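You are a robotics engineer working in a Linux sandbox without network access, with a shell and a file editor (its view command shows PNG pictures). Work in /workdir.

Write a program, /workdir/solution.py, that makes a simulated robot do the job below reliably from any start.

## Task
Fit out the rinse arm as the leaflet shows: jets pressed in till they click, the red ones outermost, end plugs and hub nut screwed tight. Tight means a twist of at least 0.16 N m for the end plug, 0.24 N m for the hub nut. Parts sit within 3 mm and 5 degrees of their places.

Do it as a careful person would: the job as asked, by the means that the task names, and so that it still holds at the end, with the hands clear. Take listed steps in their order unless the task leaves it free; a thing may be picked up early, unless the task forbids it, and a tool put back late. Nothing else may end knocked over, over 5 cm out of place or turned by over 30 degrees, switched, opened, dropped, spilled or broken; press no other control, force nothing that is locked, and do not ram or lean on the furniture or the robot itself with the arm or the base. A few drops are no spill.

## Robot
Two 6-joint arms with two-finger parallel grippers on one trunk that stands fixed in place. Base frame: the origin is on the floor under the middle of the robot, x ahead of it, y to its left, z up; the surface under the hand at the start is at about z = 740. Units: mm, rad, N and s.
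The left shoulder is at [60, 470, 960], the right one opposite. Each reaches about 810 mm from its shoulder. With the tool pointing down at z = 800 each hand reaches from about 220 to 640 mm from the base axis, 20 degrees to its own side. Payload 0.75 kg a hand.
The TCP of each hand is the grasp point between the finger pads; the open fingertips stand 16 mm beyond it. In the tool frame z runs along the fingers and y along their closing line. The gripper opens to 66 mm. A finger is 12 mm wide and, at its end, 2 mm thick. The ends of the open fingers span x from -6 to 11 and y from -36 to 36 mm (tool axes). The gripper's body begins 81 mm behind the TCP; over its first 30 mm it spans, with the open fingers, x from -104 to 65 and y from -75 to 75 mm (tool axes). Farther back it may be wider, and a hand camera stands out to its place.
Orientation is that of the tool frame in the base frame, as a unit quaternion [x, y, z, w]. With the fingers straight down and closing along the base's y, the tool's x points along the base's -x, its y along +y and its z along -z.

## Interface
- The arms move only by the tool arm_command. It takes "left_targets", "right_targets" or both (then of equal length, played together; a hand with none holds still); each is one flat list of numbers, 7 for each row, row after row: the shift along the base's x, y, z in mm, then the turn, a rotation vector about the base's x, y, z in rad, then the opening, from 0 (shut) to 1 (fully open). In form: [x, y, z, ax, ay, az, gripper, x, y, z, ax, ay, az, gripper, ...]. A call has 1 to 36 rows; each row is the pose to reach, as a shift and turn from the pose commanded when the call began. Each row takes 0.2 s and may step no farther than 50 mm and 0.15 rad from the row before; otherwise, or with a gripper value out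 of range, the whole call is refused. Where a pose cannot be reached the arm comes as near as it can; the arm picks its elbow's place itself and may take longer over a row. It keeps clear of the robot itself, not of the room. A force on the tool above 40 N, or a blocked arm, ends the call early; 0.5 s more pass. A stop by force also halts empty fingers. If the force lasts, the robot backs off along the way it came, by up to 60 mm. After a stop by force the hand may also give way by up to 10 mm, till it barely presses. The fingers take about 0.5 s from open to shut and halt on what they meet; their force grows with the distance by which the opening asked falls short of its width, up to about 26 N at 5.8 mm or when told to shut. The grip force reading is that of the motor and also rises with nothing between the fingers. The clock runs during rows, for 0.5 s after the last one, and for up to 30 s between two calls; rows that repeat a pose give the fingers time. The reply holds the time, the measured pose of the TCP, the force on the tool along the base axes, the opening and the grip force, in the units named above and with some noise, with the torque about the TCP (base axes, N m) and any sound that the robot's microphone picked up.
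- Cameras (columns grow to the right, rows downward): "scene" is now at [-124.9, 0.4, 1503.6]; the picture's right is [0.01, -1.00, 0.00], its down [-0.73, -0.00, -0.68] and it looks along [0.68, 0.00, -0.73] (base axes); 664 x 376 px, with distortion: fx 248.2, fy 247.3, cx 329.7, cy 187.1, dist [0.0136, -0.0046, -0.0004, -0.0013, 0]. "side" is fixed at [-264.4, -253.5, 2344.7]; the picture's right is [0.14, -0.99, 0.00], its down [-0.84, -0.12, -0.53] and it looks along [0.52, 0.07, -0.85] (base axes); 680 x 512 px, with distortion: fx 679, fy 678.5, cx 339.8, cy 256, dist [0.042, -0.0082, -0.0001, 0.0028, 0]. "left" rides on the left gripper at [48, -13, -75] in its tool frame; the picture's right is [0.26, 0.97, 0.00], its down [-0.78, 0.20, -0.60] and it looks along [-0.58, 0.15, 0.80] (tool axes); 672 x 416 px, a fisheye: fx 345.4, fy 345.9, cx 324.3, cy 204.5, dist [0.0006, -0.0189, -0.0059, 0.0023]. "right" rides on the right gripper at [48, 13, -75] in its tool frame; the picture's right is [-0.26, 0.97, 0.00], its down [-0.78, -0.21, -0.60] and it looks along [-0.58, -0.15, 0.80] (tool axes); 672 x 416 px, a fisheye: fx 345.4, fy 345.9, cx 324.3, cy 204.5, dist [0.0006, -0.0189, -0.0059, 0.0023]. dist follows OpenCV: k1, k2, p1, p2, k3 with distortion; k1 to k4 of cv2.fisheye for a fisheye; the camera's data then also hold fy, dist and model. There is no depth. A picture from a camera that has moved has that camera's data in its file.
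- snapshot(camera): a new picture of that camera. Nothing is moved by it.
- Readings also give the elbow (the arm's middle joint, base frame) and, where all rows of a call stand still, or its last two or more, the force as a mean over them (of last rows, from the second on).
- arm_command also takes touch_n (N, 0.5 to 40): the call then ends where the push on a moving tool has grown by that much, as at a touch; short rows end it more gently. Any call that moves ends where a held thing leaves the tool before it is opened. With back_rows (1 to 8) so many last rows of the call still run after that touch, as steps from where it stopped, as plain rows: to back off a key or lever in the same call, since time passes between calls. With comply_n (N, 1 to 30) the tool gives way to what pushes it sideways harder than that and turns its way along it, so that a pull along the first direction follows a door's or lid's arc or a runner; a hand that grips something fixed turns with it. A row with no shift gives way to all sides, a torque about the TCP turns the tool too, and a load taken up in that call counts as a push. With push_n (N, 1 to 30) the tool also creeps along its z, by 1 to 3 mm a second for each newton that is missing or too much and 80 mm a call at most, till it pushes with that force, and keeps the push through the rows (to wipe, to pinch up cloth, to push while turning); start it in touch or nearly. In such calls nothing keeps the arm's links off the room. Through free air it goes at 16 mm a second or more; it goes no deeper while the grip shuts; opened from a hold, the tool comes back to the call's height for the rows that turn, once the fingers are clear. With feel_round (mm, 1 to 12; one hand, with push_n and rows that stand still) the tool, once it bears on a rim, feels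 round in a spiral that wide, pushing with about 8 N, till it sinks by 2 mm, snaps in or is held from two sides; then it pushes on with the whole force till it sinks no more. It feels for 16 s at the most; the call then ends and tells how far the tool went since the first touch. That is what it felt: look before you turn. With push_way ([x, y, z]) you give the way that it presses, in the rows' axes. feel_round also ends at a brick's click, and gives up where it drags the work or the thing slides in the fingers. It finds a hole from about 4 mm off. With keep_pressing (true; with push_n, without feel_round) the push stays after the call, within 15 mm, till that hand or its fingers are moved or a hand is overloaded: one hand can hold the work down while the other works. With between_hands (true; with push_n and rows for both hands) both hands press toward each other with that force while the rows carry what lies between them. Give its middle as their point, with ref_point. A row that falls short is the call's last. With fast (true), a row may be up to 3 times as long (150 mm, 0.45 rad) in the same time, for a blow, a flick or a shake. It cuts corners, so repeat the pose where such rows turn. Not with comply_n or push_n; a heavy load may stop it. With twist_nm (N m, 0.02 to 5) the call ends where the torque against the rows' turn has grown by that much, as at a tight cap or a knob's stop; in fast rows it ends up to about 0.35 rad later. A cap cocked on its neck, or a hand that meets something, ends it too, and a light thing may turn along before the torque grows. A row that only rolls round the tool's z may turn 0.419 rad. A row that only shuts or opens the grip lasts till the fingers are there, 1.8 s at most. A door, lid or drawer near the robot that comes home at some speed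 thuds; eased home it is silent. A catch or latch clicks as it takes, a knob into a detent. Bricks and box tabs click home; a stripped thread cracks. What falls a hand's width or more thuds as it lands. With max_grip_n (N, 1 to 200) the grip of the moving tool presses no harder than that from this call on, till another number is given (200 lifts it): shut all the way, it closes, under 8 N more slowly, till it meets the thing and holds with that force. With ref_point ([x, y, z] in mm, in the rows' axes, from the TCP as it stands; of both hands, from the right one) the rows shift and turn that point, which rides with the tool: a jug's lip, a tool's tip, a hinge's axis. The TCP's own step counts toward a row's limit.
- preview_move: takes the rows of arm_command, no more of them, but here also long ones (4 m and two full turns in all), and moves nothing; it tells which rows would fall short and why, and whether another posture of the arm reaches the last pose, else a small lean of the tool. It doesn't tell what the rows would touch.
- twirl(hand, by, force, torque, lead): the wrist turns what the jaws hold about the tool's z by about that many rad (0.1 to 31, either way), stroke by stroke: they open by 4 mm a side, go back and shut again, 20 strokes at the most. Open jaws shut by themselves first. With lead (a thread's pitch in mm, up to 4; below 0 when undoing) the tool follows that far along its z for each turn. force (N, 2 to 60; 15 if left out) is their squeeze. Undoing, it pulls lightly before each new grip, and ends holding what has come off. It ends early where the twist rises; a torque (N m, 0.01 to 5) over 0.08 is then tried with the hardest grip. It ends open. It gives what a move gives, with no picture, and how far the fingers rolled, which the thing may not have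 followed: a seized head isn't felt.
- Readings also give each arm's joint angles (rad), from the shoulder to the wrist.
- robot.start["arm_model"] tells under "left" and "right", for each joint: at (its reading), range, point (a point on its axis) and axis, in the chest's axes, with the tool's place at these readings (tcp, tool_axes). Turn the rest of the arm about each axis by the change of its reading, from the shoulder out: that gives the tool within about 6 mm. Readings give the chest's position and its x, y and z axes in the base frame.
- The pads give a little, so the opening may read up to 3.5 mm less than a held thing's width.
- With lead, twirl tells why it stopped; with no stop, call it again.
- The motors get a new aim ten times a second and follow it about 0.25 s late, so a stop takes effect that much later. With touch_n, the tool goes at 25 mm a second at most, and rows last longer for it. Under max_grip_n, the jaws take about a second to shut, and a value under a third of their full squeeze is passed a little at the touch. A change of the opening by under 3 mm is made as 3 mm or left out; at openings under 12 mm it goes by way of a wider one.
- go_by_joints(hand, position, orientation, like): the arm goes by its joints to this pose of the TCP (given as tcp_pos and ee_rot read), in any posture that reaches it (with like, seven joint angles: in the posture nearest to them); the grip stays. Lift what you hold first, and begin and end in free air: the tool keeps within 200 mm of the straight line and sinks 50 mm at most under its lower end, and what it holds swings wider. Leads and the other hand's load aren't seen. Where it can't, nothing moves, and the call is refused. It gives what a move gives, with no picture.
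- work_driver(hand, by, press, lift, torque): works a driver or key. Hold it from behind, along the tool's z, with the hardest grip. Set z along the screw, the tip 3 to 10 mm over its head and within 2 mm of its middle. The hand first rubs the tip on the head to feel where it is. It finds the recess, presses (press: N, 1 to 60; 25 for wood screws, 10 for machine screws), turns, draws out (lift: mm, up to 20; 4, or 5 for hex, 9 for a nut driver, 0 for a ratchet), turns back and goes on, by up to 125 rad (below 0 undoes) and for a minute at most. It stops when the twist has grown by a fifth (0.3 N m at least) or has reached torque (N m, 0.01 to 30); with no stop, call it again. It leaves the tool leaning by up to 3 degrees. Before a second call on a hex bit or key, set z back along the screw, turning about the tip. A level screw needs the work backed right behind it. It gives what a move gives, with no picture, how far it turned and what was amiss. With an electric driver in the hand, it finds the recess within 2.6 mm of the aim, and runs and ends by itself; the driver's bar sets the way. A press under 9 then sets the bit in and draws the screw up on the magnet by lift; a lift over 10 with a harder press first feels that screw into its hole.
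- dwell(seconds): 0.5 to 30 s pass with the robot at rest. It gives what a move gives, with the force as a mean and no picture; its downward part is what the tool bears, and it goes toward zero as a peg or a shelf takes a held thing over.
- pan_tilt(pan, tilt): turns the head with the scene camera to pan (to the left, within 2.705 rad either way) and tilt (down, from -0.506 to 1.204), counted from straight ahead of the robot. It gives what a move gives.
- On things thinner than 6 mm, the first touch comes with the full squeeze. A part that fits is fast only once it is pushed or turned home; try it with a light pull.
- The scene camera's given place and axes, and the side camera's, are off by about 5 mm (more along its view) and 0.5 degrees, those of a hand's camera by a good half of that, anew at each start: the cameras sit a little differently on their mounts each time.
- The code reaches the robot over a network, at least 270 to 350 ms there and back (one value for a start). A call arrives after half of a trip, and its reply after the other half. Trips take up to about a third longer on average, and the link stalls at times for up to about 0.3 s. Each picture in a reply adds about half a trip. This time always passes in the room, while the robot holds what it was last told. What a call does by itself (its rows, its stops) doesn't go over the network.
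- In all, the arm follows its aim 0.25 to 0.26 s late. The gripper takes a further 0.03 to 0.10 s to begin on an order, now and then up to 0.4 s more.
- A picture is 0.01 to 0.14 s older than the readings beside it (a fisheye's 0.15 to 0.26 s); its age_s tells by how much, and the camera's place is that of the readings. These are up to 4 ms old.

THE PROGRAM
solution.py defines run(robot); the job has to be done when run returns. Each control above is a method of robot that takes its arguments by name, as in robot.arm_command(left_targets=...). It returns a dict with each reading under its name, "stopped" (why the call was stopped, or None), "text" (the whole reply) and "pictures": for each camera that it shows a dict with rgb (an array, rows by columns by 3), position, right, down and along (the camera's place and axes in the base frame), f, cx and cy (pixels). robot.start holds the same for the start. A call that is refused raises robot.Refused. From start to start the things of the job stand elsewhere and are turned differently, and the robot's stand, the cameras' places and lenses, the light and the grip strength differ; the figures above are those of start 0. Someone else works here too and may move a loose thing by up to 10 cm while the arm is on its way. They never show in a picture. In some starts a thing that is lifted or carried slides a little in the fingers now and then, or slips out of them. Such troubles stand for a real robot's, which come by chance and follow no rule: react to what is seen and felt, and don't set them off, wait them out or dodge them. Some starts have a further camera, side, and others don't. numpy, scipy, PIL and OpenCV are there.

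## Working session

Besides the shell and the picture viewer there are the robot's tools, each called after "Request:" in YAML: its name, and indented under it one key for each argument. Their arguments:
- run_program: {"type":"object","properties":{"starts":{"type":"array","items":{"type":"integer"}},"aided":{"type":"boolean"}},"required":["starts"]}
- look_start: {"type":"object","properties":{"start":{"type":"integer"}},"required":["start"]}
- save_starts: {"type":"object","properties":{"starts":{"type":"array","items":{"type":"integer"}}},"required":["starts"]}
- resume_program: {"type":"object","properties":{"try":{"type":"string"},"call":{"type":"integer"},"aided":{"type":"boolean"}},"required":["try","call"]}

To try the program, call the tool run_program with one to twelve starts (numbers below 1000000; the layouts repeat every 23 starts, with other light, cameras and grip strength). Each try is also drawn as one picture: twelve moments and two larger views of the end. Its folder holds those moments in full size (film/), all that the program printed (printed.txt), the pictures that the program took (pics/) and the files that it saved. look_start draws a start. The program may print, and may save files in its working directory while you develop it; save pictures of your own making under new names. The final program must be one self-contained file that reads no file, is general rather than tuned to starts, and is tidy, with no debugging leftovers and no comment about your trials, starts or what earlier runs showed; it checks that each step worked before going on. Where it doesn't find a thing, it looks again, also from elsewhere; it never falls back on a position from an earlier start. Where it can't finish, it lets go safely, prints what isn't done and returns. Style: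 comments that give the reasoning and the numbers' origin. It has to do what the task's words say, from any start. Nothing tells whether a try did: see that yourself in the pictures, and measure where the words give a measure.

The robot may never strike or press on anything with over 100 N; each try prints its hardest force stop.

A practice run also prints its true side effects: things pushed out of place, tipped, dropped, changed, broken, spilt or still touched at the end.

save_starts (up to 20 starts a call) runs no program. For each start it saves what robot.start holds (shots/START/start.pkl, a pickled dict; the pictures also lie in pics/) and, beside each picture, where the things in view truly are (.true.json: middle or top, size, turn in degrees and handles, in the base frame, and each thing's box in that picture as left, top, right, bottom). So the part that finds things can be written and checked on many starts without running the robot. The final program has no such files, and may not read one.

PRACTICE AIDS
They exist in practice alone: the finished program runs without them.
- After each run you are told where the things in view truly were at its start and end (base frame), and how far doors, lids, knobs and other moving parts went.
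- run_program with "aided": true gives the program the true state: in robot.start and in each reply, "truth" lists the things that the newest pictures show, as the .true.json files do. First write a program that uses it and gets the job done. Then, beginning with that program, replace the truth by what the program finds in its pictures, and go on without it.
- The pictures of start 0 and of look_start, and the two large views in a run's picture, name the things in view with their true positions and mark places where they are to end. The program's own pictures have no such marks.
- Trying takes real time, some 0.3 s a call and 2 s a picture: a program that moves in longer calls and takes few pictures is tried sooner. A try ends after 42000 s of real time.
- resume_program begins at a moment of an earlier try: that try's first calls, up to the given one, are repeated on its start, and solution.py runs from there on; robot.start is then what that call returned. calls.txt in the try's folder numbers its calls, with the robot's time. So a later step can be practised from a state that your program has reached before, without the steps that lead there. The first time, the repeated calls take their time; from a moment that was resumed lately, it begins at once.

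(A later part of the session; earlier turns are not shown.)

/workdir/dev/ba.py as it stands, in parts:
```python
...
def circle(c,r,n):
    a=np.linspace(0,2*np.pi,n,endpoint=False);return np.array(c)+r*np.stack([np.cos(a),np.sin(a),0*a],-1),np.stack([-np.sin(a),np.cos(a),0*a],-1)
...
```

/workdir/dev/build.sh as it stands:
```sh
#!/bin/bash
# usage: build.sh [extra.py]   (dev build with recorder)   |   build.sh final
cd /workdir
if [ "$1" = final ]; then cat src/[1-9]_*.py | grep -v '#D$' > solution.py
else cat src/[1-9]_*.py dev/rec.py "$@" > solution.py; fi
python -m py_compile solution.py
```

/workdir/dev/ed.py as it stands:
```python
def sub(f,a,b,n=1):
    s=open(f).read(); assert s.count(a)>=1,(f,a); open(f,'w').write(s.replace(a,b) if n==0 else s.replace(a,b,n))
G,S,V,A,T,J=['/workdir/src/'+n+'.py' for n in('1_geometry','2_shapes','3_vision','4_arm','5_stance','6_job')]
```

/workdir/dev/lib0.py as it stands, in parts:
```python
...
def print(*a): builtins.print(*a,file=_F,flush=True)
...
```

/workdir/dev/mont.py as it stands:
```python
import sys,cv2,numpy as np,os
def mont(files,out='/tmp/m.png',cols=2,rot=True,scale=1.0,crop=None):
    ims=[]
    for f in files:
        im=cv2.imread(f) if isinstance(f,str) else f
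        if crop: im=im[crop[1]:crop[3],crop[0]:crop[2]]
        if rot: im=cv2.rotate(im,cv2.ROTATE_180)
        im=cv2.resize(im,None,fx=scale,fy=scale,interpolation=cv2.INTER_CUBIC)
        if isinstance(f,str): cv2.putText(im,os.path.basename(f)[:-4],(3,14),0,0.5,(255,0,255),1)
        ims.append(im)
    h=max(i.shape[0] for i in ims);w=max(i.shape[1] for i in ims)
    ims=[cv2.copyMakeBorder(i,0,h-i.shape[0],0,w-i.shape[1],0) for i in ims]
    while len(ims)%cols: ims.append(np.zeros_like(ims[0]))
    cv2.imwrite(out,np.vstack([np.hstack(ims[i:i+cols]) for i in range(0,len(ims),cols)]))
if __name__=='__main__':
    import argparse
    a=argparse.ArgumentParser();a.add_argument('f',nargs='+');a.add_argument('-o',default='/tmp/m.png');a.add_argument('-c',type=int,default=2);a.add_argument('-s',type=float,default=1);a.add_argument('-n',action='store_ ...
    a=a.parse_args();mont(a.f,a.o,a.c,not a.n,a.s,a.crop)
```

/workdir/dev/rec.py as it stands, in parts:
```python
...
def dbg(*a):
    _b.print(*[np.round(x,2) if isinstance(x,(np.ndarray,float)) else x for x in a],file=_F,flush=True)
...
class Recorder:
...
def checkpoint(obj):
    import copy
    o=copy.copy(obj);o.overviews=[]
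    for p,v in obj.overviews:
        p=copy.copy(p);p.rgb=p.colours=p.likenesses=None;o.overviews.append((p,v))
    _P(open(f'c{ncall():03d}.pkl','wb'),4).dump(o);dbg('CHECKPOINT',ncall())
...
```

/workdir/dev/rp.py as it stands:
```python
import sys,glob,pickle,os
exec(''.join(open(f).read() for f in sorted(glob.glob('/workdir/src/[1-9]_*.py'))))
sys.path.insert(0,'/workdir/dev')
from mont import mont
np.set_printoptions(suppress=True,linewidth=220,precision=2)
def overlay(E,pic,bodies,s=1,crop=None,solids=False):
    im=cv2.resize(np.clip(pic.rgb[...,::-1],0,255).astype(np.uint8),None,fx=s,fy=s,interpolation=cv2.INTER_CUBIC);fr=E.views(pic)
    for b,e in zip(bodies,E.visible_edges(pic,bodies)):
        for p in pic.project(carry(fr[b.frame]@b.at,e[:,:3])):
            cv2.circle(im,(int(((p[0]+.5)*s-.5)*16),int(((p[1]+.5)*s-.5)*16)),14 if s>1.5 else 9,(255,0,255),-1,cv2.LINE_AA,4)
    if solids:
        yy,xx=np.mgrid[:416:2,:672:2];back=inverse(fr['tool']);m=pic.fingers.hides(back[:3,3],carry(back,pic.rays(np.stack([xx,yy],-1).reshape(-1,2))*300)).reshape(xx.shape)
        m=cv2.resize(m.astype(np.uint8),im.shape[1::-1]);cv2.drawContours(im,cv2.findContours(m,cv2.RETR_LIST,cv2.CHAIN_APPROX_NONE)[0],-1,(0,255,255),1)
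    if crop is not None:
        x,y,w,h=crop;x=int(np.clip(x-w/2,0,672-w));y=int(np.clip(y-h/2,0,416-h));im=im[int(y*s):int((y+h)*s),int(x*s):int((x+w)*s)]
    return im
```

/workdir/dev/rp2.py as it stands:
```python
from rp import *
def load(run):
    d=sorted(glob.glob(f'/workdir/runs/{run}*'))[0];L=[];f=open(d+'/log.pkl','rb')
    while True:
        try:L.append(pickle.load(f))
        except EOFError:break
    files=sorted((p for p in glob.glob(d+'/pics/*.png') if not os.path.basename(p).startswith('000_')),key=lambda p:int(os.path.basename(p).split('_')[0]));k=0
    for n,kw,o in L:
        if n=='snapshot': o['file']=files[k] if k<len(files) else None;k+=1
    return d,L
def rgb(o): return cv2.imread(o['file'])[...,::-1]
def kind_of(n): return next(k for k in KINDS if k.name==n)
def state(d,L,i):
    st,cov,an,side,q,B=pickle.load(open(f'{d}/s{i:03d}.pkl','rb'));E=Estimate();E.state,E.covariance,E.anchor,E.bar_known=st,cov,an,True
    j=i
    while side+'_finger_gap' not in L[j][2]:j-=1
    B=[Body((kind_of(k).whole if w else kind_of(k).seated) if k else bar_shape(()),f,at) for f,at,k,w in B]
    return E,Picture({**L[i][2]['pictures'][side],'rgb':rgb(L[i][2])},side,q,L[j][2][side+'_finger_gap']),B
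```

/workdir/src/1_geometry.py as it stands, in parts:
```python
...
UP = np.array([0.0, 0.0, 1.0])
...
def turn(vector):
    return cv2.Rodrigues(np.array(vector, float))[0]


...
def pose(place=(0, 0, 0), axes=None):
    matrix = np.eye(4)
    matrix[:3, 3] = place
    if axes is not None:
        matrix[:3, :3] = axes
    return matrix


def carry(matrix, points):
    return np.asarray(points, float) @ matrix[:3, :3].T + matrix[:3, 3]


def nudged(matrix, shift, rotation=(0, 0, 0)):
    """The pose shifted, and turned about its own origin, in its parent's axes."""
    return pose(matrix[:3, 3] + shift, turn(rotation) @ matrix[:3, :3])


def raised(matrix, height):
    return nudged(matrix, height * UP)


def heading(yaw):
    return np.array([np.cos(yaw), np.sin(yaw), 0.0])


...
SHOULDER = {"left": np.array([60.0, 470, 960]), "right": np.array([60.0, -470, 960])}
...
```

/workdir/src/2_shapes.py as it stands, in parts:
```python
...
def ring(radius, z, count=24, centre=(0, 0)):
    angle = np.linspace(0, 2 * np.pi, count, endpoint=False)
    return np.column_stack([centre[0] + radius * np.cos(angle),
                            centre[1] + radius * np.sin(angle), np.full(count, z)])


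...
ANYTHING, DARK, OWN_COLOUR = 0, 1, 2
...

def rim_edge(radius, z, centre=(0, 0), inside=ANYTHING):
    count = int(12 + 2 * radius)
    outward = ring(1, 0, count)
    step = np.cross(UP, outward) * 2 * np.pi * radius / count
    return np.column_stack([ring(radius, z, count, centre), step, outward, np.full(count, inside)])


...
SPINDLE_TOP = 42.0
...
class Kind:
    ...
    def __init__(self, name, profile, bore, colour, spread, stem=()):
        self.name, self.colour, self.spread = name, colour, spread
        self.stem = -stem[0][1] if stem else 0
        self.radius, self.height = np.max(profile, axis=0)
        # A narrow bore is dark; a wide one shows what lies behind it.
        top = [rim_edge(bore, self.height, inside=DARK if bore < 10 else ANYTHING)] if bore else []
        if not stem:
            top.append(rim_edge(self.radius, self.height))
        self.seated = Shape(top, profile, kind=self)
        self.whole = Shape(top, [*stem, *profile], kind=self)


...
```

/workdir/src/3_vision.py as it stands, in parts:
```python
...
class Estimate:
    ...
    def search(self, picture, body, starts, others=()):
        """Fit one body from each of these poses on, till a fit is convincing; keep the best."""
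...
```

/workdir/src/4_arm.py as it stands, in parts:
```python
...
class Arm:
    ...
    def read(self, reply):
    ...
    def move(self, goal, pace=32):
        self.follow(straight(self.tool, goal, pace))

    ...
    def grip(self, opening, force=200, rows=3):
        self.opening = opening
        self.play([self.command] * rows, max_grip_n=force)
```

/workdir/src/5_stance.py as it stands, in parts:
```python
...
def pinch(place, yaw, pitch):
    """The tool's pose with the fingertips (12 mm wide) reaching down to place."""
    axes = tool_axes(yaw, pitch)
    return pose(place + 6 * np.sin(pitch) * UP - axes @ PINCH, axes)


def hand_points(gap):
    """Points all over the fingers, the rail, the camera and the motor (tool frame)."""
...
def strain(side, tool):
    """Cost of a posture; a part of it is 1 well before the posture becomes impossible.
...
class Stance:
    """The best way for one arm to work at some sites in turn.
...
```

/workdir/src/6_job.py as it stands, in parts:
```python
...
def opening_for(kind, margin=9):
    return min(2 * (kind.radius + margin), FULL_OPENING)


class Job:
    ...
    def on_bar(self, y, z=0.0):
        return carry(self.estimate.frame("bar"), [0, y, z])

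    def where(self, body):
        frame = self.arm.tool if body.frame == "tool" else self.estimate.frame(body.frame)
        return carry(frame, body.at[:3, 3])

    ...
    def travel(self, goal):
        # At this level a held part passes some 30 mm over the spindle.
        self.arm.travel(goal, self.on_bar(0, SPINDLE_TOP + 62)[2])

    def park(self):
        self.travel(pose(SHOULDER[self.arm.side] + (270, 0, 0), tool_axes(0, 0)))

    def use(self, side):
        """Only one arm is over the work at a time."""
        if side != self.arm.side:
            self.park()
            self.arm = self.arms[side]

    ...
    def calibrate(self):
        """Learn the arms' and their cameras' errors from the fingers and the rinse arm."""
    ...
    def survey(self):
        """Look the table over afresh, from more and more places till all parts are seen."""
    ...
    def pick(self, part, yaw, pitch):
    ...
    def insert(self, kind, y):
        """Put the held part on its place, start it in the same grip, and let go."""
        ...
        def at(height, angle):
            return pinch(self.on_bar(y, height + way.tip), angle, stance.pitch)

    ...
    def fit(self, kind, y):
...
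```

```bash
cd /workdir/dev; cat z.py; python z.py 039_start217 -n 235 239 271 279 284 303; python - <<'E'
import sys;sys.path.insert(0,'/workdir/dev')
from rp2 import *
d,L=load('039_start217')
for i in (241,242,243,244):
    n,k,o=L[i];print(i,n,{a:(len(b)//7 if isinstance(b,list) else b) for a,b in k.items()},o['t'],o.get('right_tcp_pos'),o.get('right_finger_gap'),[l for l in o['text'].split('\n') if 'heard' in l or 'stopped' in l])
E
```

```text
# z.py RUN [-f] [-n] i...   crops (or full pictures with -f), overlay unless -n
from rp2 import *
d,L=load(sys.argv[1]);out=[];full='-f' in sys.argv;bare='-n' in sys.argv
for i in [int(a) for a in sys.argv[2:] if a[0]!='-']:
    E,pic,B=state(d,L,i);c=pic.project(carry(E.views(pic)[B[0].frame]@B[0].at,[0,0,6.]))
    im=overlay(E,pic,[] if bare else B,.8 if full else 2,None if full else (*c,190,170));out.append((255*(im/255)**.8).astype(np.uint8))
mont(out,cols=min(len(out),(2 if len(out)<5 else 3) if full else 4),rot=False)
241 arm_command {'right_targets': 5, 'max_grip_n': 200} 459.7 [566.3, -445.2, 766.3] 29.9 []
242 arm_command {'right_targets': 6} 461.7 [563.6, -446.7, 776.5] 29.9 []
243 arm_command {'right_targets': 7} 464.5 [563.2, -445.6, 825.6] 0.0 ['stopped in row 7 (right hand): the held thing left the tool; the commanded pose is now the measured one']
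244 arm_command {'right_targets': 1} 465.5 [563.2, -445.6, 825.6] 0.0 []
```

View /tmp/m.png

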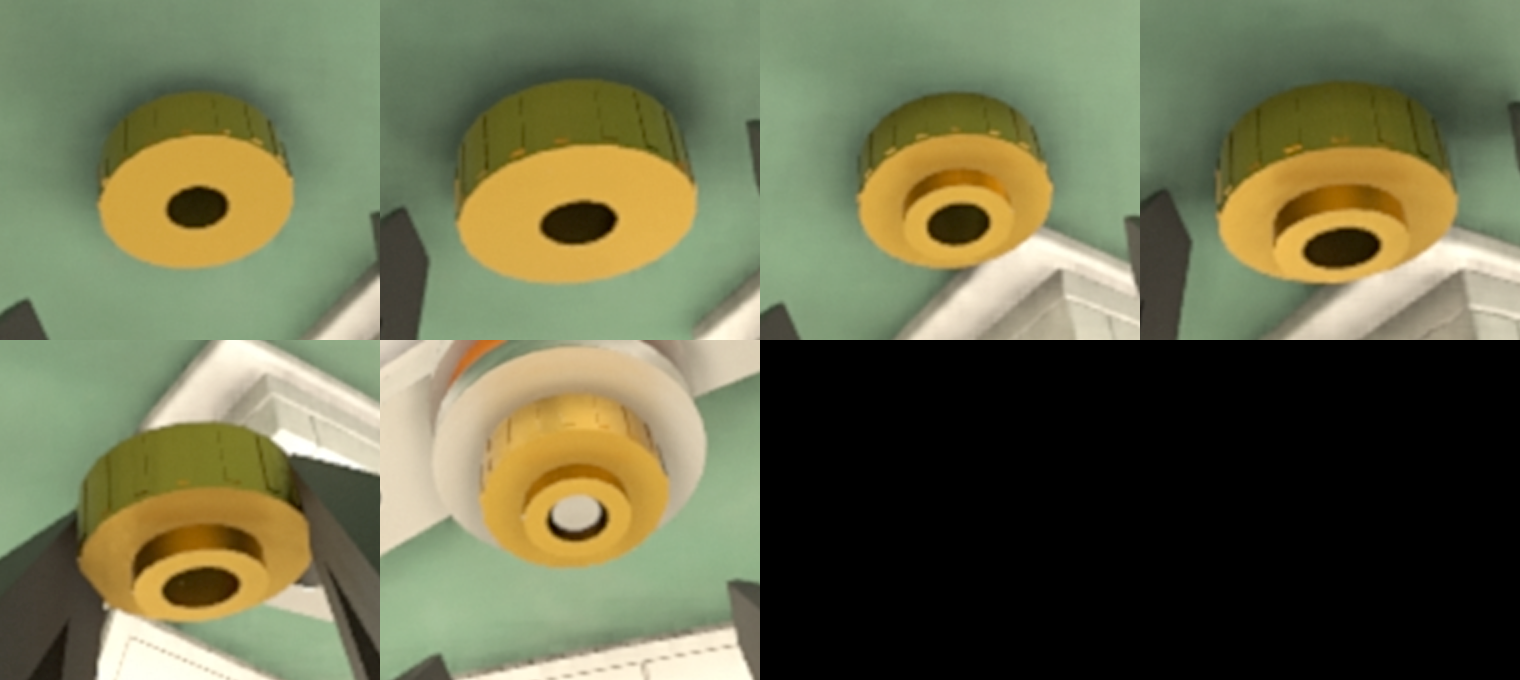

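```bash
cd /workdir/runs; grep -l "held thing left" */log.txt | while read f; do echo "$f $(awk '/=== STEP/{s=$3" "$4} />> .*held thing left/{print s, $2, $6}' $f | tr '\n' ';')"; done; echo picks $(cat */log.txt | grep -c "^   gap"); echo jobs $(ls -d */ | wc -l); python - <<'E'
import glob,re,numpy as np
# in-hand movement between the look after the lift and the look over the place (pure carry), and at the lift itself
for d in sorted(glob.glob('/workdir/runs/03[5-9]_*')):
    t=open(d+'/log.txt').read();o=[]
    for s in t.split('=== STEP ')[1:]:
        for m in re.finditer(r'   gap .*\n\d+ held .*moved \[(.*?)\]\n\d+ held .*moved \[(.*?)\]',s):
            a,b=[np.linalg.norm(np.array(x.split(),float)) for x in m.groups()]
            if 'seal' in s[:12]: continue
            if a>2.2: o.append(f'L{a:.1f}')
            if b>1.5: o.append(f'C{b:.1f}')
    if o: print(d[-12:].replace('_start',':'),*o,end=' | ')
E
```

```text
012_start0/log.txt  228 6;
014_start0/log.txt  22 7;
025_start0/log.txt hub seal 143 6;
029_start2/log.txt hub seal 116 2;hub seal 156 2;hub seal 192 2;hub seal 233 2;hub seal 271 2;hub seal 310 2;
035_start119/log.txt hub nut 1148 3;
037_start205/log.txt hub nut 540 3;
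039_start217/log.txt hub nut 243 7;
picks 975
jobs 105
035:115 C1.8 | 035:116 C2.4 | 035:119 L3.3 L3.0 L3.8 L3.4 C3.1 L3.4 L3.3 | 035:122 C2.7 | 036:125 L2.5 C2.4 | 036:128 L2.7 | 036:130 L2.3 L2.5 | 036:132 C2.3 | 037:135 L2.8 | 037:137 C2.5 | 037:200 L2.6 | 037:202 L2.3 | 037:205 L2.9 | 037:206 C2.2 | 038:200 L2.4 C1.7 | 038:209 L2.5 C1.9 | 038:211 L2.4 | 039:216 L3.0 | 039:218 L2.9 | 039:221 L2.5 L2.4 L2.4 | 039:224 C2.3 | 039:225 L3.5 | 039:226 L3.3 | 
```

```bash
cd /workdir/dev; sed -n '/STEP hub seal/,/STEP hub cover/p' /workdir/runs/039_start219/log.txt | grep -v survey | tail -34 | cut -c1-130; grep -B7 "TROUBLE" /workdir/runs/039_start225/log.txt | cut -c1-130
```

```text
   press 8 [ 1.31 -0.74  1.13] [ 4.7  1.  13.6] 32.8
   press 12 [ 0.88 -0.88  0.24] [ 2.3  0.3 13.8] 32.8
   press 16 [ 0.99 -0.89  0.25] [ 1.8  0.6 18.5] 32.8
   press 20 [ 0.79 -1.    0.36] [-3.9 -3.  20.8] 32.8
   press 24 [ 0.79 -0.98  0.42] [-1.2 -0.3 27.3] 32.8
   press 28 [ 0.83 -1.11  0.32] [-3.3 -2.  29.9] 32.8
   press 32 [ 0.83 -1.11  0.32] [-0.5 -0.4 33.6] 32.8
223 bar [-0.3 -0.7 10.3] lean[5.2 2.3]  sup 0.75/612 0.82/944 moved [-0.29 -0.66  0.28]
225 bar [-0.2 -0.6 10.3] lean[5.2 2.3]  sup 0.73/622 0.84/952 moved [-0.21 -0.6  -9.31]
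   press 4 [-0.24 -0.33  0.08] [-2.3 -2.4  8.3] 32.5
   press 8 [-0.22 -0.4   0.03] [-5.8 -3.1 11.3] 32.5
   press 12 [-0.18 -0.44 -0.07] [-4.5 -2.2 15. ] 32.5
   press 16 [-0.21 -0.56 -0.08] [11.1  6.1 21.2] 32.5
   press 20 [-0.2  -0.5   0.02] [-0.2  0.1 23.3] 32.5
   press 24 [-0.11 -0.54  0.03] [ 0.8 -0.3 27.7] 32.5
   press 28 [-0.17 -0.59  0.09] [-4.3 -3.  30.3] 32.5
   press 32 [-0.25 -0.62  0.22] [-6.8 -2.7 32.3] 32.5
246 bar [-0.2 -0.6 10.3] lean[5.2 2.2]  sup 0.76/602 0.82/939 moved [-0.2  -0.63  0.28]
!!! TROUBLE the hub seal does not go home
CHECKPOINT 246
=== STEP hub seal 0 495.4
251 bar [-1.1 -1.  10.5] lean[1.1 0.6]  sup 0.93/466 0.84/885 moved [-1.09 -0.99 -9.07]
253 bar [-0.3 -0.6 10.4] lean[5.5 2.2]  sup 0.75/586 0.84/927 moved [-0.29 -0.6  -9.22]
   press 4 [-1.37  0.4  -0.01] [-0.2  0.9  8.1] 32.5
   press 8 [-1.25  0.42 -0.15] [-3.3 -1.4 11.9] 32.5
   press 12 [-1.21  0.43 -0.11] [ 1.   0.2 15.5] 32.5
   press 16 [-1.21  0.44 -0.13] [-7.6 -4.5 20.5] 32.5
   press 20 [-1.18  0.45 -0.11] [-5.9 -3.5 22. ] 32.5
   press 24 [-1.14  0.33 -0.04] [-7.6 -4.9 25.8] 32.5
   press 28 [-1.09  0.34 -0.35] [ 9.1  4.9 34.2] 32.5
   press 32 [-1.09  0.37 -0.18] [ 2.1  1.1 36.5] 32.5
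270 bar [ 0.2 -0.4  9.8] lean[5.2 2.7]  sup 0.70/544 0.81/919 moved [ 0.19 -0.4  -0.18]
CHECKPOINT 270
=== STEP hub cover 0 541.2
644 table [-210.6  154.9   15.9] lean[0. 0.]  sup 0.96/253 moved [0.07 0.12 0.36]
   gap 16.4
649 held [ 9.5 -0.1 19.4] lean[-0.7  1. ]  sup 0.98/216 moved [ 0.56 -0.06 -1.12]
651 held [ 9.2 -0.3 20.1] lean[0.3 0.3]  sup 0.98/210 0.94/1107 moved [-0.29 -0.22  0.66]
   urge 4 [-2.13 -1.29  2.83]
664 held [ 7.7 -0.  20.7] lean[-10.2  -3.7]  sup 0.84/200 0.96/904 moved [-1.49  0.25  0.62]
   entered? jet 23 [-0.62 -0.82  2.93] True [-0.18  0.57 -1.87]
!!! TROUBLE the blue jet has turned in the fingers
```

```bash
cd /workdir/dev; python z.py 039_start219 246 251 270; cp /tmp/m.png /tmp/m1.png; python z.py 039_start219 -n 246 251 270; python -c "
import cv2,numpy as np
cv2.imwrite('/tmp/m.png',np.vstack([cv2.imread('/tmp/m1.png'),cv2.imread('/tmp/m.png')]))"; grep -h -B1 "CHECKPOINT" /workdir/runs/03[6-9]*/log.txt >/dev/null; for f in /workdir/runs/03[6-9]*/log.txt; do sed -n '/STEP hub seal/,/STEP hub cover/p' $f | grep " bar " | tail -1 | sed 's/.*bar//; s/moved.*//' ; done | awk '{printf "%s |", $0}' | tr -s ' ' | sed 's/ sup//g; s/lean//g' | cut -c1-2600
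```

```text
 [-0.9 -0.9 10.2] [0.2 0.1] 0.96/594 0.84/1066 | [ 0.2 -0. 9.6] [4.6 2. ] 0.75/529 0.81/990 | [ 0.3 0.3 10. ] [3.4 0.6] 0.80/617 0.80/987 | [-0.8 -0.6 10. ] [-0. 0.2] 0.97/711 0.80/1124 | [-1.2 -0.4 10.2] [-0.1 0.3] 0.97/680 0.84/1106 | [-1.1 -0.7 10.2] [-0.1 0.6] 0.99/729 0.74/1146 | [-0.2 -0. 9.9] [5.7 1.9] 0.72/600 0.87/1002 | [-0.8 -0.3 10. ] [0.3 0.2] 0.97/724 0.80/1131 | [-0.9 -0.6 10. ] [0.5 0.2] 0.95/715 0.85/1146 | [-1. -0.3 10.1] [0.1 0.2] 0.96/685 0.90/1133 | [-0.6 -0.7 9.9] [0.1 0.2] 0.96/610 0.78/1070 | [-0.7 -0.4 9.9] [0.2 0. ] 0.99/697 0.90/1111 | [-1.2 -0.2 10. ] [0. 0.1] 0.96/663 0.89/1101 | [-0.6 -0.1 9.7] [-0. 0.] 0.97/674 0.89/1102 | [-0.9 -0.2 9.9] [0.1 0.3] 0.94/628 0.84/1053 | [-1.6 -0.5 10.1] [0.4 0.1] 0.98/663 0.84/1134 | [-0.7 -1.1 10.4] [-0.3 0.7] 0.98/691 0.80/1121 | [-1.1 0.1 10. ] [0.2 0.2] 0.98/662 0.87/1140 | [-0.5 -0. 10.1] [0.1 0.3] 0.94/609 0.83/1022 | [-0.6 -0.4 10. ] [0.1 0.3] 0.98/639 0.88/1059 | [-1. -0.6 10.1] [0.1 0.2] 0.97/658 0.84/1098 | [-0.9 -0.3 10.1] [0.1 0.1] 0.95/619 0.86/1078 | [ 0.1 -0.1 9.8] [5.2 1.8] 0.75/560 0.84/1003 | [-0.6 -0.9 10.3] [-0.1 0.5] 0.95/614 0.82/963 | [-0.9 -0. 9.8] [ 0.1 -0.1] 0.98/668 0.89/1137 | [-1.1 0. 10. ] [-0. 0.1] 0.96/659 0.89/1112 | [-0.7 -0.5 9.9] [-0.7 0.2] 0.98/575 0.84/1022 | [-0.6 -0.3 9.8] [0.2 0.3] 0.94/688 0.77/1122 | [-0.7 -0.2 9.9] [0.3 0.1] 0.96/676 0.82/1097 | [-0.3 0. 9.8] [-0.1 0.1] 0.97/701 0.82/1121 | [-0.6 -0.9 10.1] [3.6 0.6] 0.77/575 0.82/970 | [-0.2 -0.5 10. ] [-0.3 0.4] 0.94/656 0.85/1091 | [-1.3 -0.6 10.1] [0. 0.1] 0.97/609 0.83/1071 | [-0.1 0.1 9.7] [4.2 1.6] 0.68/616 0.81/1038 | [-1. -0. 9.7] [-0. 0.] 0.95/664 0.83/1139 | [-0.7 -0.7 9.9] [0.4 0.2] 0.98/690 0.81/1119 | [-0.3 -0.1 9.7] [-0.2 0.2] 0.93/580 0.79/984 | [-1. -0.4 10. ] [0. 0.2] 0.97/660 0.84/1129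 | [-0.5 0.1 9.9] [-0.3 0.1] 0.94/678 0.89/1089 | [ 0.2 -0.4 9.8] [5.2 2.7] 0.70/544 0.81/919 | [-0. -0.2 10. ] [4.9 2.3] 0.73/618 0.84/997 | [-0.3 0.1 10.1] [0.3 0.1] 0.98/702 0.88/1108 | [-1. -0.5 10.1] [0.2 0.2] 0.96/645 0.84/1089 | [-0.9 -0.5 9.8] [0.2 0.2] 0.98/655 0.75/1096 | [-0.1 -0.7 10. ] [-0.2 0.1] 0.97/694 0.88/1093 | [-0.9 -0.9 9.9] [0.1 0.2] 0.98/610 0.78/1081 | [-0.9 0.2 9.8] [-0.2 0. ] 0.99/601 0.82/1029 | [-0.1 0.2 10.1] [4.8 1.8] 0.76/599 0.85/972 |
```

View /tmp/m.png

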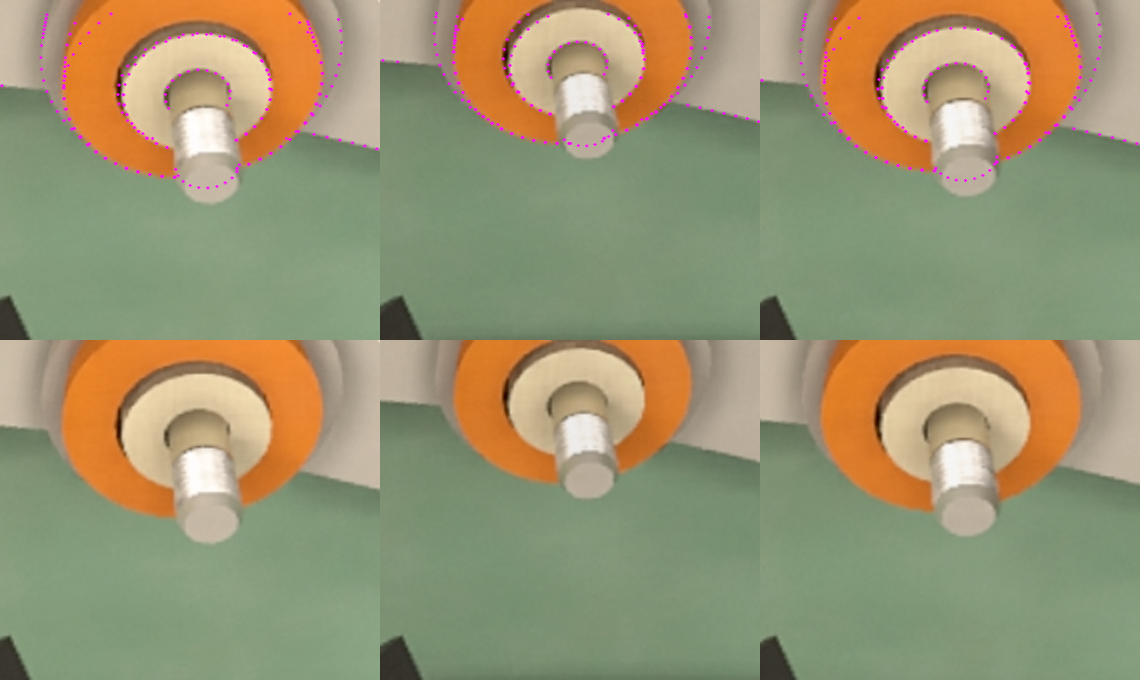

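```bash
cd /workdir/dev; cat > e1tmp.py <<'E'
from ed import *
sub(S,'''def rim_edge(radius, z, centre=(0, 0), inside=ANYTHING):
    count = int(12 + 2 * radius)
''','''def rim_edge(radius, z, centre=(0, 0), inside=ANYTHING):
    """A level circle.  With a radius under zero, the thing lies outside of it."""
    count = int(12 + 2 * abs(radius))
''')
sub(S,'''        # A narrow bore is dark; a wide one shows what lies behind it.
        top = [rim_edge(bore, self.height, inside=DARK if bore < 10 else ANYTHING)] if bore else []
''','''        # A narrow bore is dark; a wide one shows what lies behind it.
        top = []
        if bore > 10:
            top.append(rim_edge(-bore, self.height, inside=OWN_COLOUR))
        elif bore:
            top.append(rim_edge(bore, self.height, inside=DARK))
''')
E
cat > t37.py <<'E'
from rp2 import *
import re
np.set_printoptions(suppress=True,linewidth=220,precision=1)
res={'bar':[],'held':[],'table':[]}
for d in sorted(glob.glob('/workdir/runs/03[89]_*')):
    t=open(d+'/log.txt').read();s=t[t.index('STEP hub seal'):t.index('STEP hub cover')];_,L=load(d.split('/')[-1])
    for i,w in re.findall(r'(\d+) (bar|held|table) \[',s):
        E,p,B=state(d,L,int(i));b=B[0]
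        if w=='bar':
            starts=[pose([0,0,z]) for z in (10,12.5,15,17.5,20)]+[pose([0,0,15],turn(a)) for a in ring(.3,0,12)];b.slack=np.array((1,1,2,.02,.02,0))
        else: starts=[nudged(b.at,(1,0,0.))];b.slack=np.array((2,1,2,.03,.08,.03) if w=='held' else (5,5,.3,0,0,0))
        was=b.at.copy();E.search(p,b,starts,B[1:]);E.fit(p,B)
        res[w].append((b.support,np.linalg.norm(b.at[:3,3]-was[:3,3]),b.at[2,3],np.degrees(np.hypot(*b.at[:2,2]))))
for w in res:
    r=np.array(res[w]);print(w,len(r),'sup%',np.percentile(r[:,0]*100,[0,5,25,50]),'shift',np.percentile(r[:,1],[50,90,100]))
r=np.array(res['bar']);print('lean of those near home',np.sort(r[r[:,2]<11,3])[-12:])
E
python t37.py; python e1tmp.py; rm e1tmp.py; ./build.sh; head -5 rp.py; python t37.py
```

```text
bar 53 sup% [68.8 72.7 91.7 94.5] shift [0.  0.2 1. ]
held 138 sup% [72.4 77.6 82.5 86.2] shift [0.  0.  0.2]
table 150 sup% [ 0.  97.9 98.7 99. ] shift [0.  0.1 1. ]
lean of those near home [0.7 1.  1.8 2.3 4.6 4.9 5.  5.4 5.5 5.7 5.7 5.9]
import sys,glob,pickle,os
exec(''.join(open(f).read() for f in sorted(glob.glob('/workdir/src/[1-9]_*.py'))))
sys.path.insert(0,'/workdir/dev')
from mont import mont
np.set_printoptions(suppress=True,linewidth=220,precision=2)
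bar 53 sup% [87.1 88.2 93.5 95. ] shift [0.  0.8 1.2]
held 138 sup% [71.5 77.5 82.5 85.9] shift [0.  0.1 0.2]
table 150 sup% [ 0.  97.9 98.7 99. ] shift [0.  0.1 1. ]
lean of those near home [0.4 0.4 0.5 0.5 0.5 0.6 0.6 0.6 0.7 0.9 1.9 2.3]
```

```bash
cd /workdir/dev; cat > e30.py <<'E'

# test: drop every part somewhere on its way, then look at the table
def run(robot):
    robot=Recorder(robot); job=Job(robot); job.calibrate(); job.survey()
    rng=np.random.default_rng(int(abs(robot.start['left_tcp_pos'][0])*10))
    for part in list(job.loose):
        kind=part.shape.kind
        try:
            site=job.site(kind,job.where(part),without=part)
            st=min((Stance(s,[site]) for s in SHOULDER),key=lambda s:s.cost)
            job.use(st.side); job.pick(part,st.yaws[0],st.pitch)
            if rng.random()<0.6:
                t=job.arm.tool; d=(job.on_bar(0)-t[:3,3])*(1,1,0)*rng.uniform(0.1,0.5)
                job.travel(nudged(t,d+UP*(job.on_bar(0,SPINDLE_TOP+62)[2]-t[2,3])))
            dbg('DROP',kind.name,job.where(job.held))
            job.arm.grip(opening_for(kind)); job.held=None
            job.arm.move(raised(job.arm.tool,30))
        except Trouble as t: dbg('!!!',t); job.held=None
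    job.loose=[]; job.park(); robot.dwell(seconds=3); checkpoint(job)
    r=robot.snapshot(camera='scene')
    for t in r.get('truth',[]): dbg({k:v for k,v in t.items() if k not in('box','handles','size')})
    job.survey()
E
./build.sh dev/e30.py; echo built
```

```text
built
```

Request:
run_program:
  starts: [3,8,14]
  aided: true

```text
start 3: the program ran to its end; ended at 586 s after 279 calls; force stops 0; side effects: none; picture: runs/040_start3/film.png
truly, at the start (base frame, mm): bearing bush middle [476.0, 101.0, 750.0], turned -57.0 degrees; hub seal middle [560.0, 155.0, 744.0], turned -123.0 degrees; hub cover middle [695.0, -463.0, 744.0], turned -66.0 degrees; red drive jet middle [408.0, 13.0, 760.0], turned -90.0 degrees; blue fan jet middle [408.0, 58.0, 760.0], turned -90.0 degrees; blue fan jet middle [408.0, -32.0, 760.0], turned -90.0 degrees; blue fan jet middle [328.0, -186.0, 760.0], turned -78.0 degrees; blue fan jet middle [318.0, -142.0, 760.0], turned -78.0 degrees; red drive jet middle [337.0, -230.0, 760.0], turned -78.0 degrees; end plug middle [408.0, 113.0, 759.0], turned -90.0 degrees; end plug middle [348.0, -284.0, 759.0], turned -78.0 degrees; hub nut middle [474.0, -397.0, 747.0], turned -71.0 degrees; right jet rack middle [334.0, -216.0, 748.0], turned -78.0 degrees; left jet rack middle [408.0, 43.0, 748.0], turned -90.0 degrees; rinse arm middle [585.0, -150.0, 785.0], turned -90.0 degrees
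truly, at the end (base frame, mm): bearing bush middle [492.0, 63.0, 750.0], turned -57.0 degrees; hub seal middle [586.0, 96.0, 748.0], turned -36.0 degrees; hub cover middle [692.0, -464.0, 744.0], turned -66.0 degrees; red drive jet middle [399.0, 29.0, 765.0], turned 172.0 degrees; blue fan jet middle [539.0, 3.0, 749.0], turned -45.0 degrees; blue fan jet middle [335.0, -78.0, 749.0], turned -63.0 degrees; blue fan jet middle [321.0, -142.0, 766.0], turned 92.0 degrees; blue fan jet middle [378.0, -124.0, 749.0], turned -26.0 degrees; red drive jet middle [370.0, -167.0, 749.0], turned -129.0 degrees; end plug middle [472.0, 22.0, 751.0], turned -91.0 degrees; end plug middle [453.0, -236.0, 754.0], turned -83.0 degrees; hub nut middle [503.0, -402.0, 747.0], turned 106.0 degrees; left jet rack middle [408.0, 44.0, 748.0], turned -90.0 degrees; right jet rack middle [334.0, -214.0, 748.0], turned -78.0 degrees; rinse arm middle [585.0, -150.0, 785.0], turned -90.0 degrees

start 8: the program ran to its end; ended at 578 s after 282 calls; force stops 0; side effects: none; picture: runs/040_start8/film.png
truly, at the start (base frame, mm): bearing bush middle [580.0, 205.0, 750.0], turned -96.0 degrees; hub seal middle [716.0, 177.0, 744.0], turned -94.0 degrees; hub cover middle [699.0, -473.0, 744.0], turned -84.0 degrees; red drive jet middle [362.0, -8.0, 760.0], turned -127.0 degrees; blue fan jet middle [389.0, 28.0, 760.0], turned -127.0 degrees; blue fan jet middle [335.0, -44.0, 760.0], turned -127.0 degrees; blue fan jet middle [485.0, -258.0, 760.0], turned -95.0 degrees; blue fan jet middle [489.0, -213.0, 760.0], turned -95.0 degrees; red drive jet middle [481.0, -303.0, 760.0], turned -95.0 degrees; end plug middle [422.0, 72.0, 759.0], turned -127.0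 degrees; end plug middle [476.0, -358.0, 759.0], turned -95.0 degrees; hub nut middle [475.0, -477.0, 747.0], turned -60.0 degrees; left jet rack middle [380.0, 16.0, 748.0], turned -127.0 degrees; right jet rack middle [483.0, -288.0, 748.0], turned -95.0 degrees
truly, at the end (base frame, mm): bearing bush middle [562.0, 218.0, 750.0], turned -85.0 degrees; hub seal middle [668.0, 71.0, 744.0], turned -95.0 degrees; hub cover middle [652.0, -352.0, 744.0], turned -83.0 degrees; red drive jet middle [367.0, -326.0, 749.0], turned 6.0 degrees; blue fan jet middle [137.0, 89.0, 749.0], turned 131.0 degrees; blue fan jet middle [438.0, -87.0, 749.0], turned -87.0 degrees; blue fan jet middle [481.0, -158.0, 749.0], turned -9.0 degrees; blue fan jet middle [450.0, -122.0, 749.0], turned -164.0 degrees; red drive jet middle [477.0, -312.0, 765.0], turned -12.0 degrees; end plug middle [449.0, 43.0, 754.0], turned -128.0 degrees; end plug middle [539.0, -268.0, 751.0], turned 97.0 degrees; hub nut middle [528.0, -237.0, 755.0], turned 53.0 degrees; left jet rack middle [382.0, 16.0, 748.0], turned -127.0 degrees; right jet rack middle [482.0, -288.0, 748.0], turned -95.0 degrees; rinse arm middle [585.0, -150.0, 785.0], turned -90.0 degrees

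start 14: the program ran to its end; ended at 554 s after 274 calls; force stops 1, the hardest at 46 N; side effects: ra plug on the floor; picture: runs/040_start14/film.png
truly, at the start (base frame, mm): bearing bush middle [547.0, 119.0, 750.0], turned -64.0 degrees; hub seal middle [708.0, 182.0, 744.0], turned -111.0 degrees; hub cover middle [655.0, -489.0, 744.0], turned -126.0 degrees; red drive jet middle [380.0, -91.0, 760.0], turned -111.0 degrees; blue fan jet middle [396.0, -49.0, 760.0], turned -111.0 degrees; blue fan jet middle [363.0, -133.0, 760.0], turned -111.0 degrees; blue fan jet middle [484.0, -299.0, 760.0], turned -103.0 degrees; blue fan jet middle [495.0, -256.0, 760.0], turned -103.0 degrees; red drive jet middle [474.0, -343.0, 760.0], turned -103.0 degrees; end plug middle [416.0, 2.0, 759.0], turned -111.0 degrees; end plug middle [462.0, -397.0, 759.0], turned -103.0 degrees; hub nut middle [553.0, -490.0, 747.0], turned -62.0 degrees; left jet rack middle [391.0, -63.0, 748.0], turned -111.0 degrees; right jet rack middle [478.0, -329.0, 748.0], turned -103.0 degrees; rinse arm middle [585.0, -150.0, 785.0], turned -90.0 degrees
truly, at the end (base frame, mm): bearing bush middle [431.0, -94.0, 752.0], turned -108.0 degrees; hub seal middle [706.0, 182.0, 744.0], turned -111.0 degrees; hub cover middle [654.0, -487.0, 744.0], turned -125.0 degrees; red drive jet middle [448.0, -145.0, 749.0], turned -58.0 degrees; blue fan jet middle [495.0, -152.0, 749.0], turned 175.0 degrees; blue fan jet middle [385.0, -145.0, 765.0], turned -115.0 degrees; blue fan jet middle [488.0, -294.0, 760.0], turned -102.0 degrees; blue fan jet middle [491.0, -263.0, 765.0], turned -174.0 degrees; red drive jet middle [500.0, -330.0, 765.0], turned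 -52.0 degrees; end plug middle [449.0, -71.0, 751.0], turned -50.0 degrees; end plug middle [-915.0, 1129.0, 14.0], turned -69.0 degrees; hub nut middle [618.0, -441.0, 747.0], turned 114.0 degrees; left jet rack middle [402.0, -58.0, 748.0], turned -109.0 degrees; right jet rack middle [480.0, -324.0, 748.0], turned -103.0 degrees; rinse arm middle [585.0, -150.0, 785.0], turned -90.0 degrees
```

```bash
cd /workdir/dev; for s in 3 8 14; do grep -v "survey\|lock\| cal \|table \[\|held \[\|approach\|gap\|spot" /workdir/runs/040_start$s/log.txt | grep "CHECK\|!!!\|>>" | cut -c1-110; done; grep "^{" /workdir/runs/040_start8/log.txt | cut -c1-200 | head -5; ls /workdir/runs/040_start8/pics | tail -22 | tr '\n' ' '; python - <<'E'
import glob,cv2,numpy as np
ims=[]
for s in (3,8):
    f=sorted(glob.glob(f'/workdir/runs/040_start{s}/pics/*_scene.png'))[-1];im=cv2.imread(f)
    ims.append(cv2.resize(im[110:300,210:500],None,fx=2.6,fy=2.6,interpolation=cv2.INTER_CUBIC))
cv2.imwrite('/tmp/m.png',np.hstack(ims))
E
```

```text
   >> 45 heard: thud
   >> 62 heard: thud
   >> 97 heard: thud
!!! a pose is out of reach
   >> 129 heard: thud
   >> 147 heard: thud
   >> 182 heard: thud
   >> 200 heard: thud
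   >> 218 heard: thud
CHECKPOINT 239
   >> 46 heard: thud
   >> 79 heard: thud
   >> 113 heard: thud
   >> 133 heard: thud
   >> 167 heard: thud
   >> 203 heard: thud
   >> 222 heard: thud
   >> 239 heard: thud
CHECKPOINT 242
!!! a pose is out of reach
   >> 61 heard: thud
   >> 81 heard: thud
   >> 117 heard: thud
   >> 129 stopped in row 6 (right hand): the force on the tool passed its limit at 46 N (the readings are from
!!! stopped in row 6 (right hand): the force on the tool passed its limit at 46 N (the readings are from after
   >> 150 heard: thud
   >> 187 heard: thud, thud
!!! the blue jet is not where it was thought to be
CHECKPOINT 234
{'name': 'bearing bush', 'centre': [562.0, 218.0, 750.0], 'yaw': -85.0, 'tilt': 0, 'foot_top_z': [740.0, 760.0]}
{'name': 'hub seal', 'centre': [668.0, 71.0, 744.0], 'yaw': -95.0, 'tilt': 0, 'foot_top_z': [740.0, 749.0]}
{'name': 'hub cover', 'centre': [652.0, -352.0, 744.0], 'yaw': -83.0, 'tilt': 0, 'foot_top_z': [740.0, 748.0]}
{'name': 'red drive jet', 'centre': [367.0, -326.0, 749.0], 'yaw': 6.0, 'tilt': 90, 'foot_top_z': [737.0, 761.0]}
{'name': 'blue fan jet', 'centre': [137.0, 89.0, 749.0], 'yaw': 131.0, 'tilt': 90, 'foot_top_z': [740.0, 758.0]}
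302_left.json 302_left.png 305_right.json 305_right.png 308_right.json 308_right.png 310_right.json 310_right.png 312_right.json 312_right.png 314_right.json 314_right.png 317_left.json 317_left.png 320_left.json 320_left.png 322_left.json 322_left.png 324_left.json 324_left.png 326_left.json 326_left.png 
```

View /tmp/m.png

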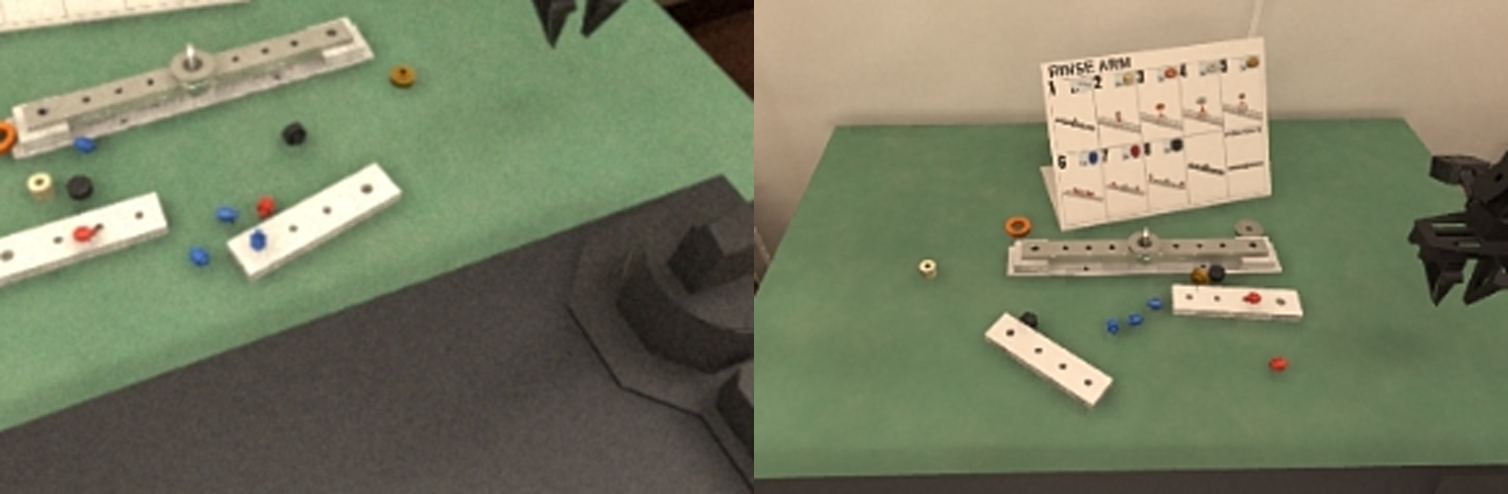

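```bash
cd /workdir/dev; cat > t38.py <<'E'
from rp2 import *
np.set_printoptions(suppress=True,linewidth=220,precision=1)
A=np.radians(np.arange(0,181,15));print('      ',np.degrees(A))
for p in (47,-43):
  for d in (400,470,540,600):
    pl=np.r_[SHOULDER['right'][:2]+d*heading(.8)[:2],745]
    print(p,d,np.array([min(strain('right',pinch(pl,.8+a,np.radians(p))),99) for a in A]))
for p in (45,47,50,-40,-43,-45):
    P=carry(pinch(np.zeros(3),0,np.radians(p)),hand_points(30));far=np.hypot(*P[:,:2].T)>60;print(p,'lowest body point',P[far,2].min().round(1))
import pickle
s=pickle.load(open(sorted(glob.glob('/workdir/shots/*/start.pkl'))[0],'rb'));print([j['range'] for j in s['arm_model']['right']['joints']] if 'joints' in s['arm_model']['right'] else s['arm_model']['right'].keys())
E
python t38.py
```

```text
       [  0.  15.  30.  45.  60.  75.  90. 105. 120. 135. 150. 165. 180.]
47 400 [9.5 6.1 3.4 1.8 1.2 1.  0.9 1.1 1.4 1.9 2.7 3.9 5.4]
47 470 [ 9.5  4.5  1.7  0.7  0.4  0.3  0.4  0.5  0.9 15.6 63.2 74.6 80.7]
47 540 [10.6  2.8  0.3  0.1  0.   0.   0.2 38.7 79.2 99.  99.  99.  99. ]
47 600 [12.9  1.6  0.   0.   0.   3.7 66.6 99.  99.  99.  99.  99.  99. ]
-43 400 [0.  0.  0.  0.  0.  0.  0.  0.  0.  0.  0.6 2.  4.2]
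-43 470 [73.8 70.2 61.4 11.8  0.1  0.   0.   0.   0.   0.   0.2  1.6  4.5]
-43 540 [99.  99.  99.  99.  79.2 35.9  0.1  0.   0.   0.   0.1  1.7  6.2]
-43 600 [99.  99.  99.  99.  99.  99.  68.9  4.9  0.   0.   0.   1.8  9.1]
45 lowest body point 24.0
47 lowest body point 20.5
50 lowest body point 15.2
-40 lowest body point 18.4
-43 lowest body point 9.5
-45 lowest body point 3.5
dict_keys(['at', 'range', 'point', 'axis', 'slides', 'tcp', 'tool_axes'])
```

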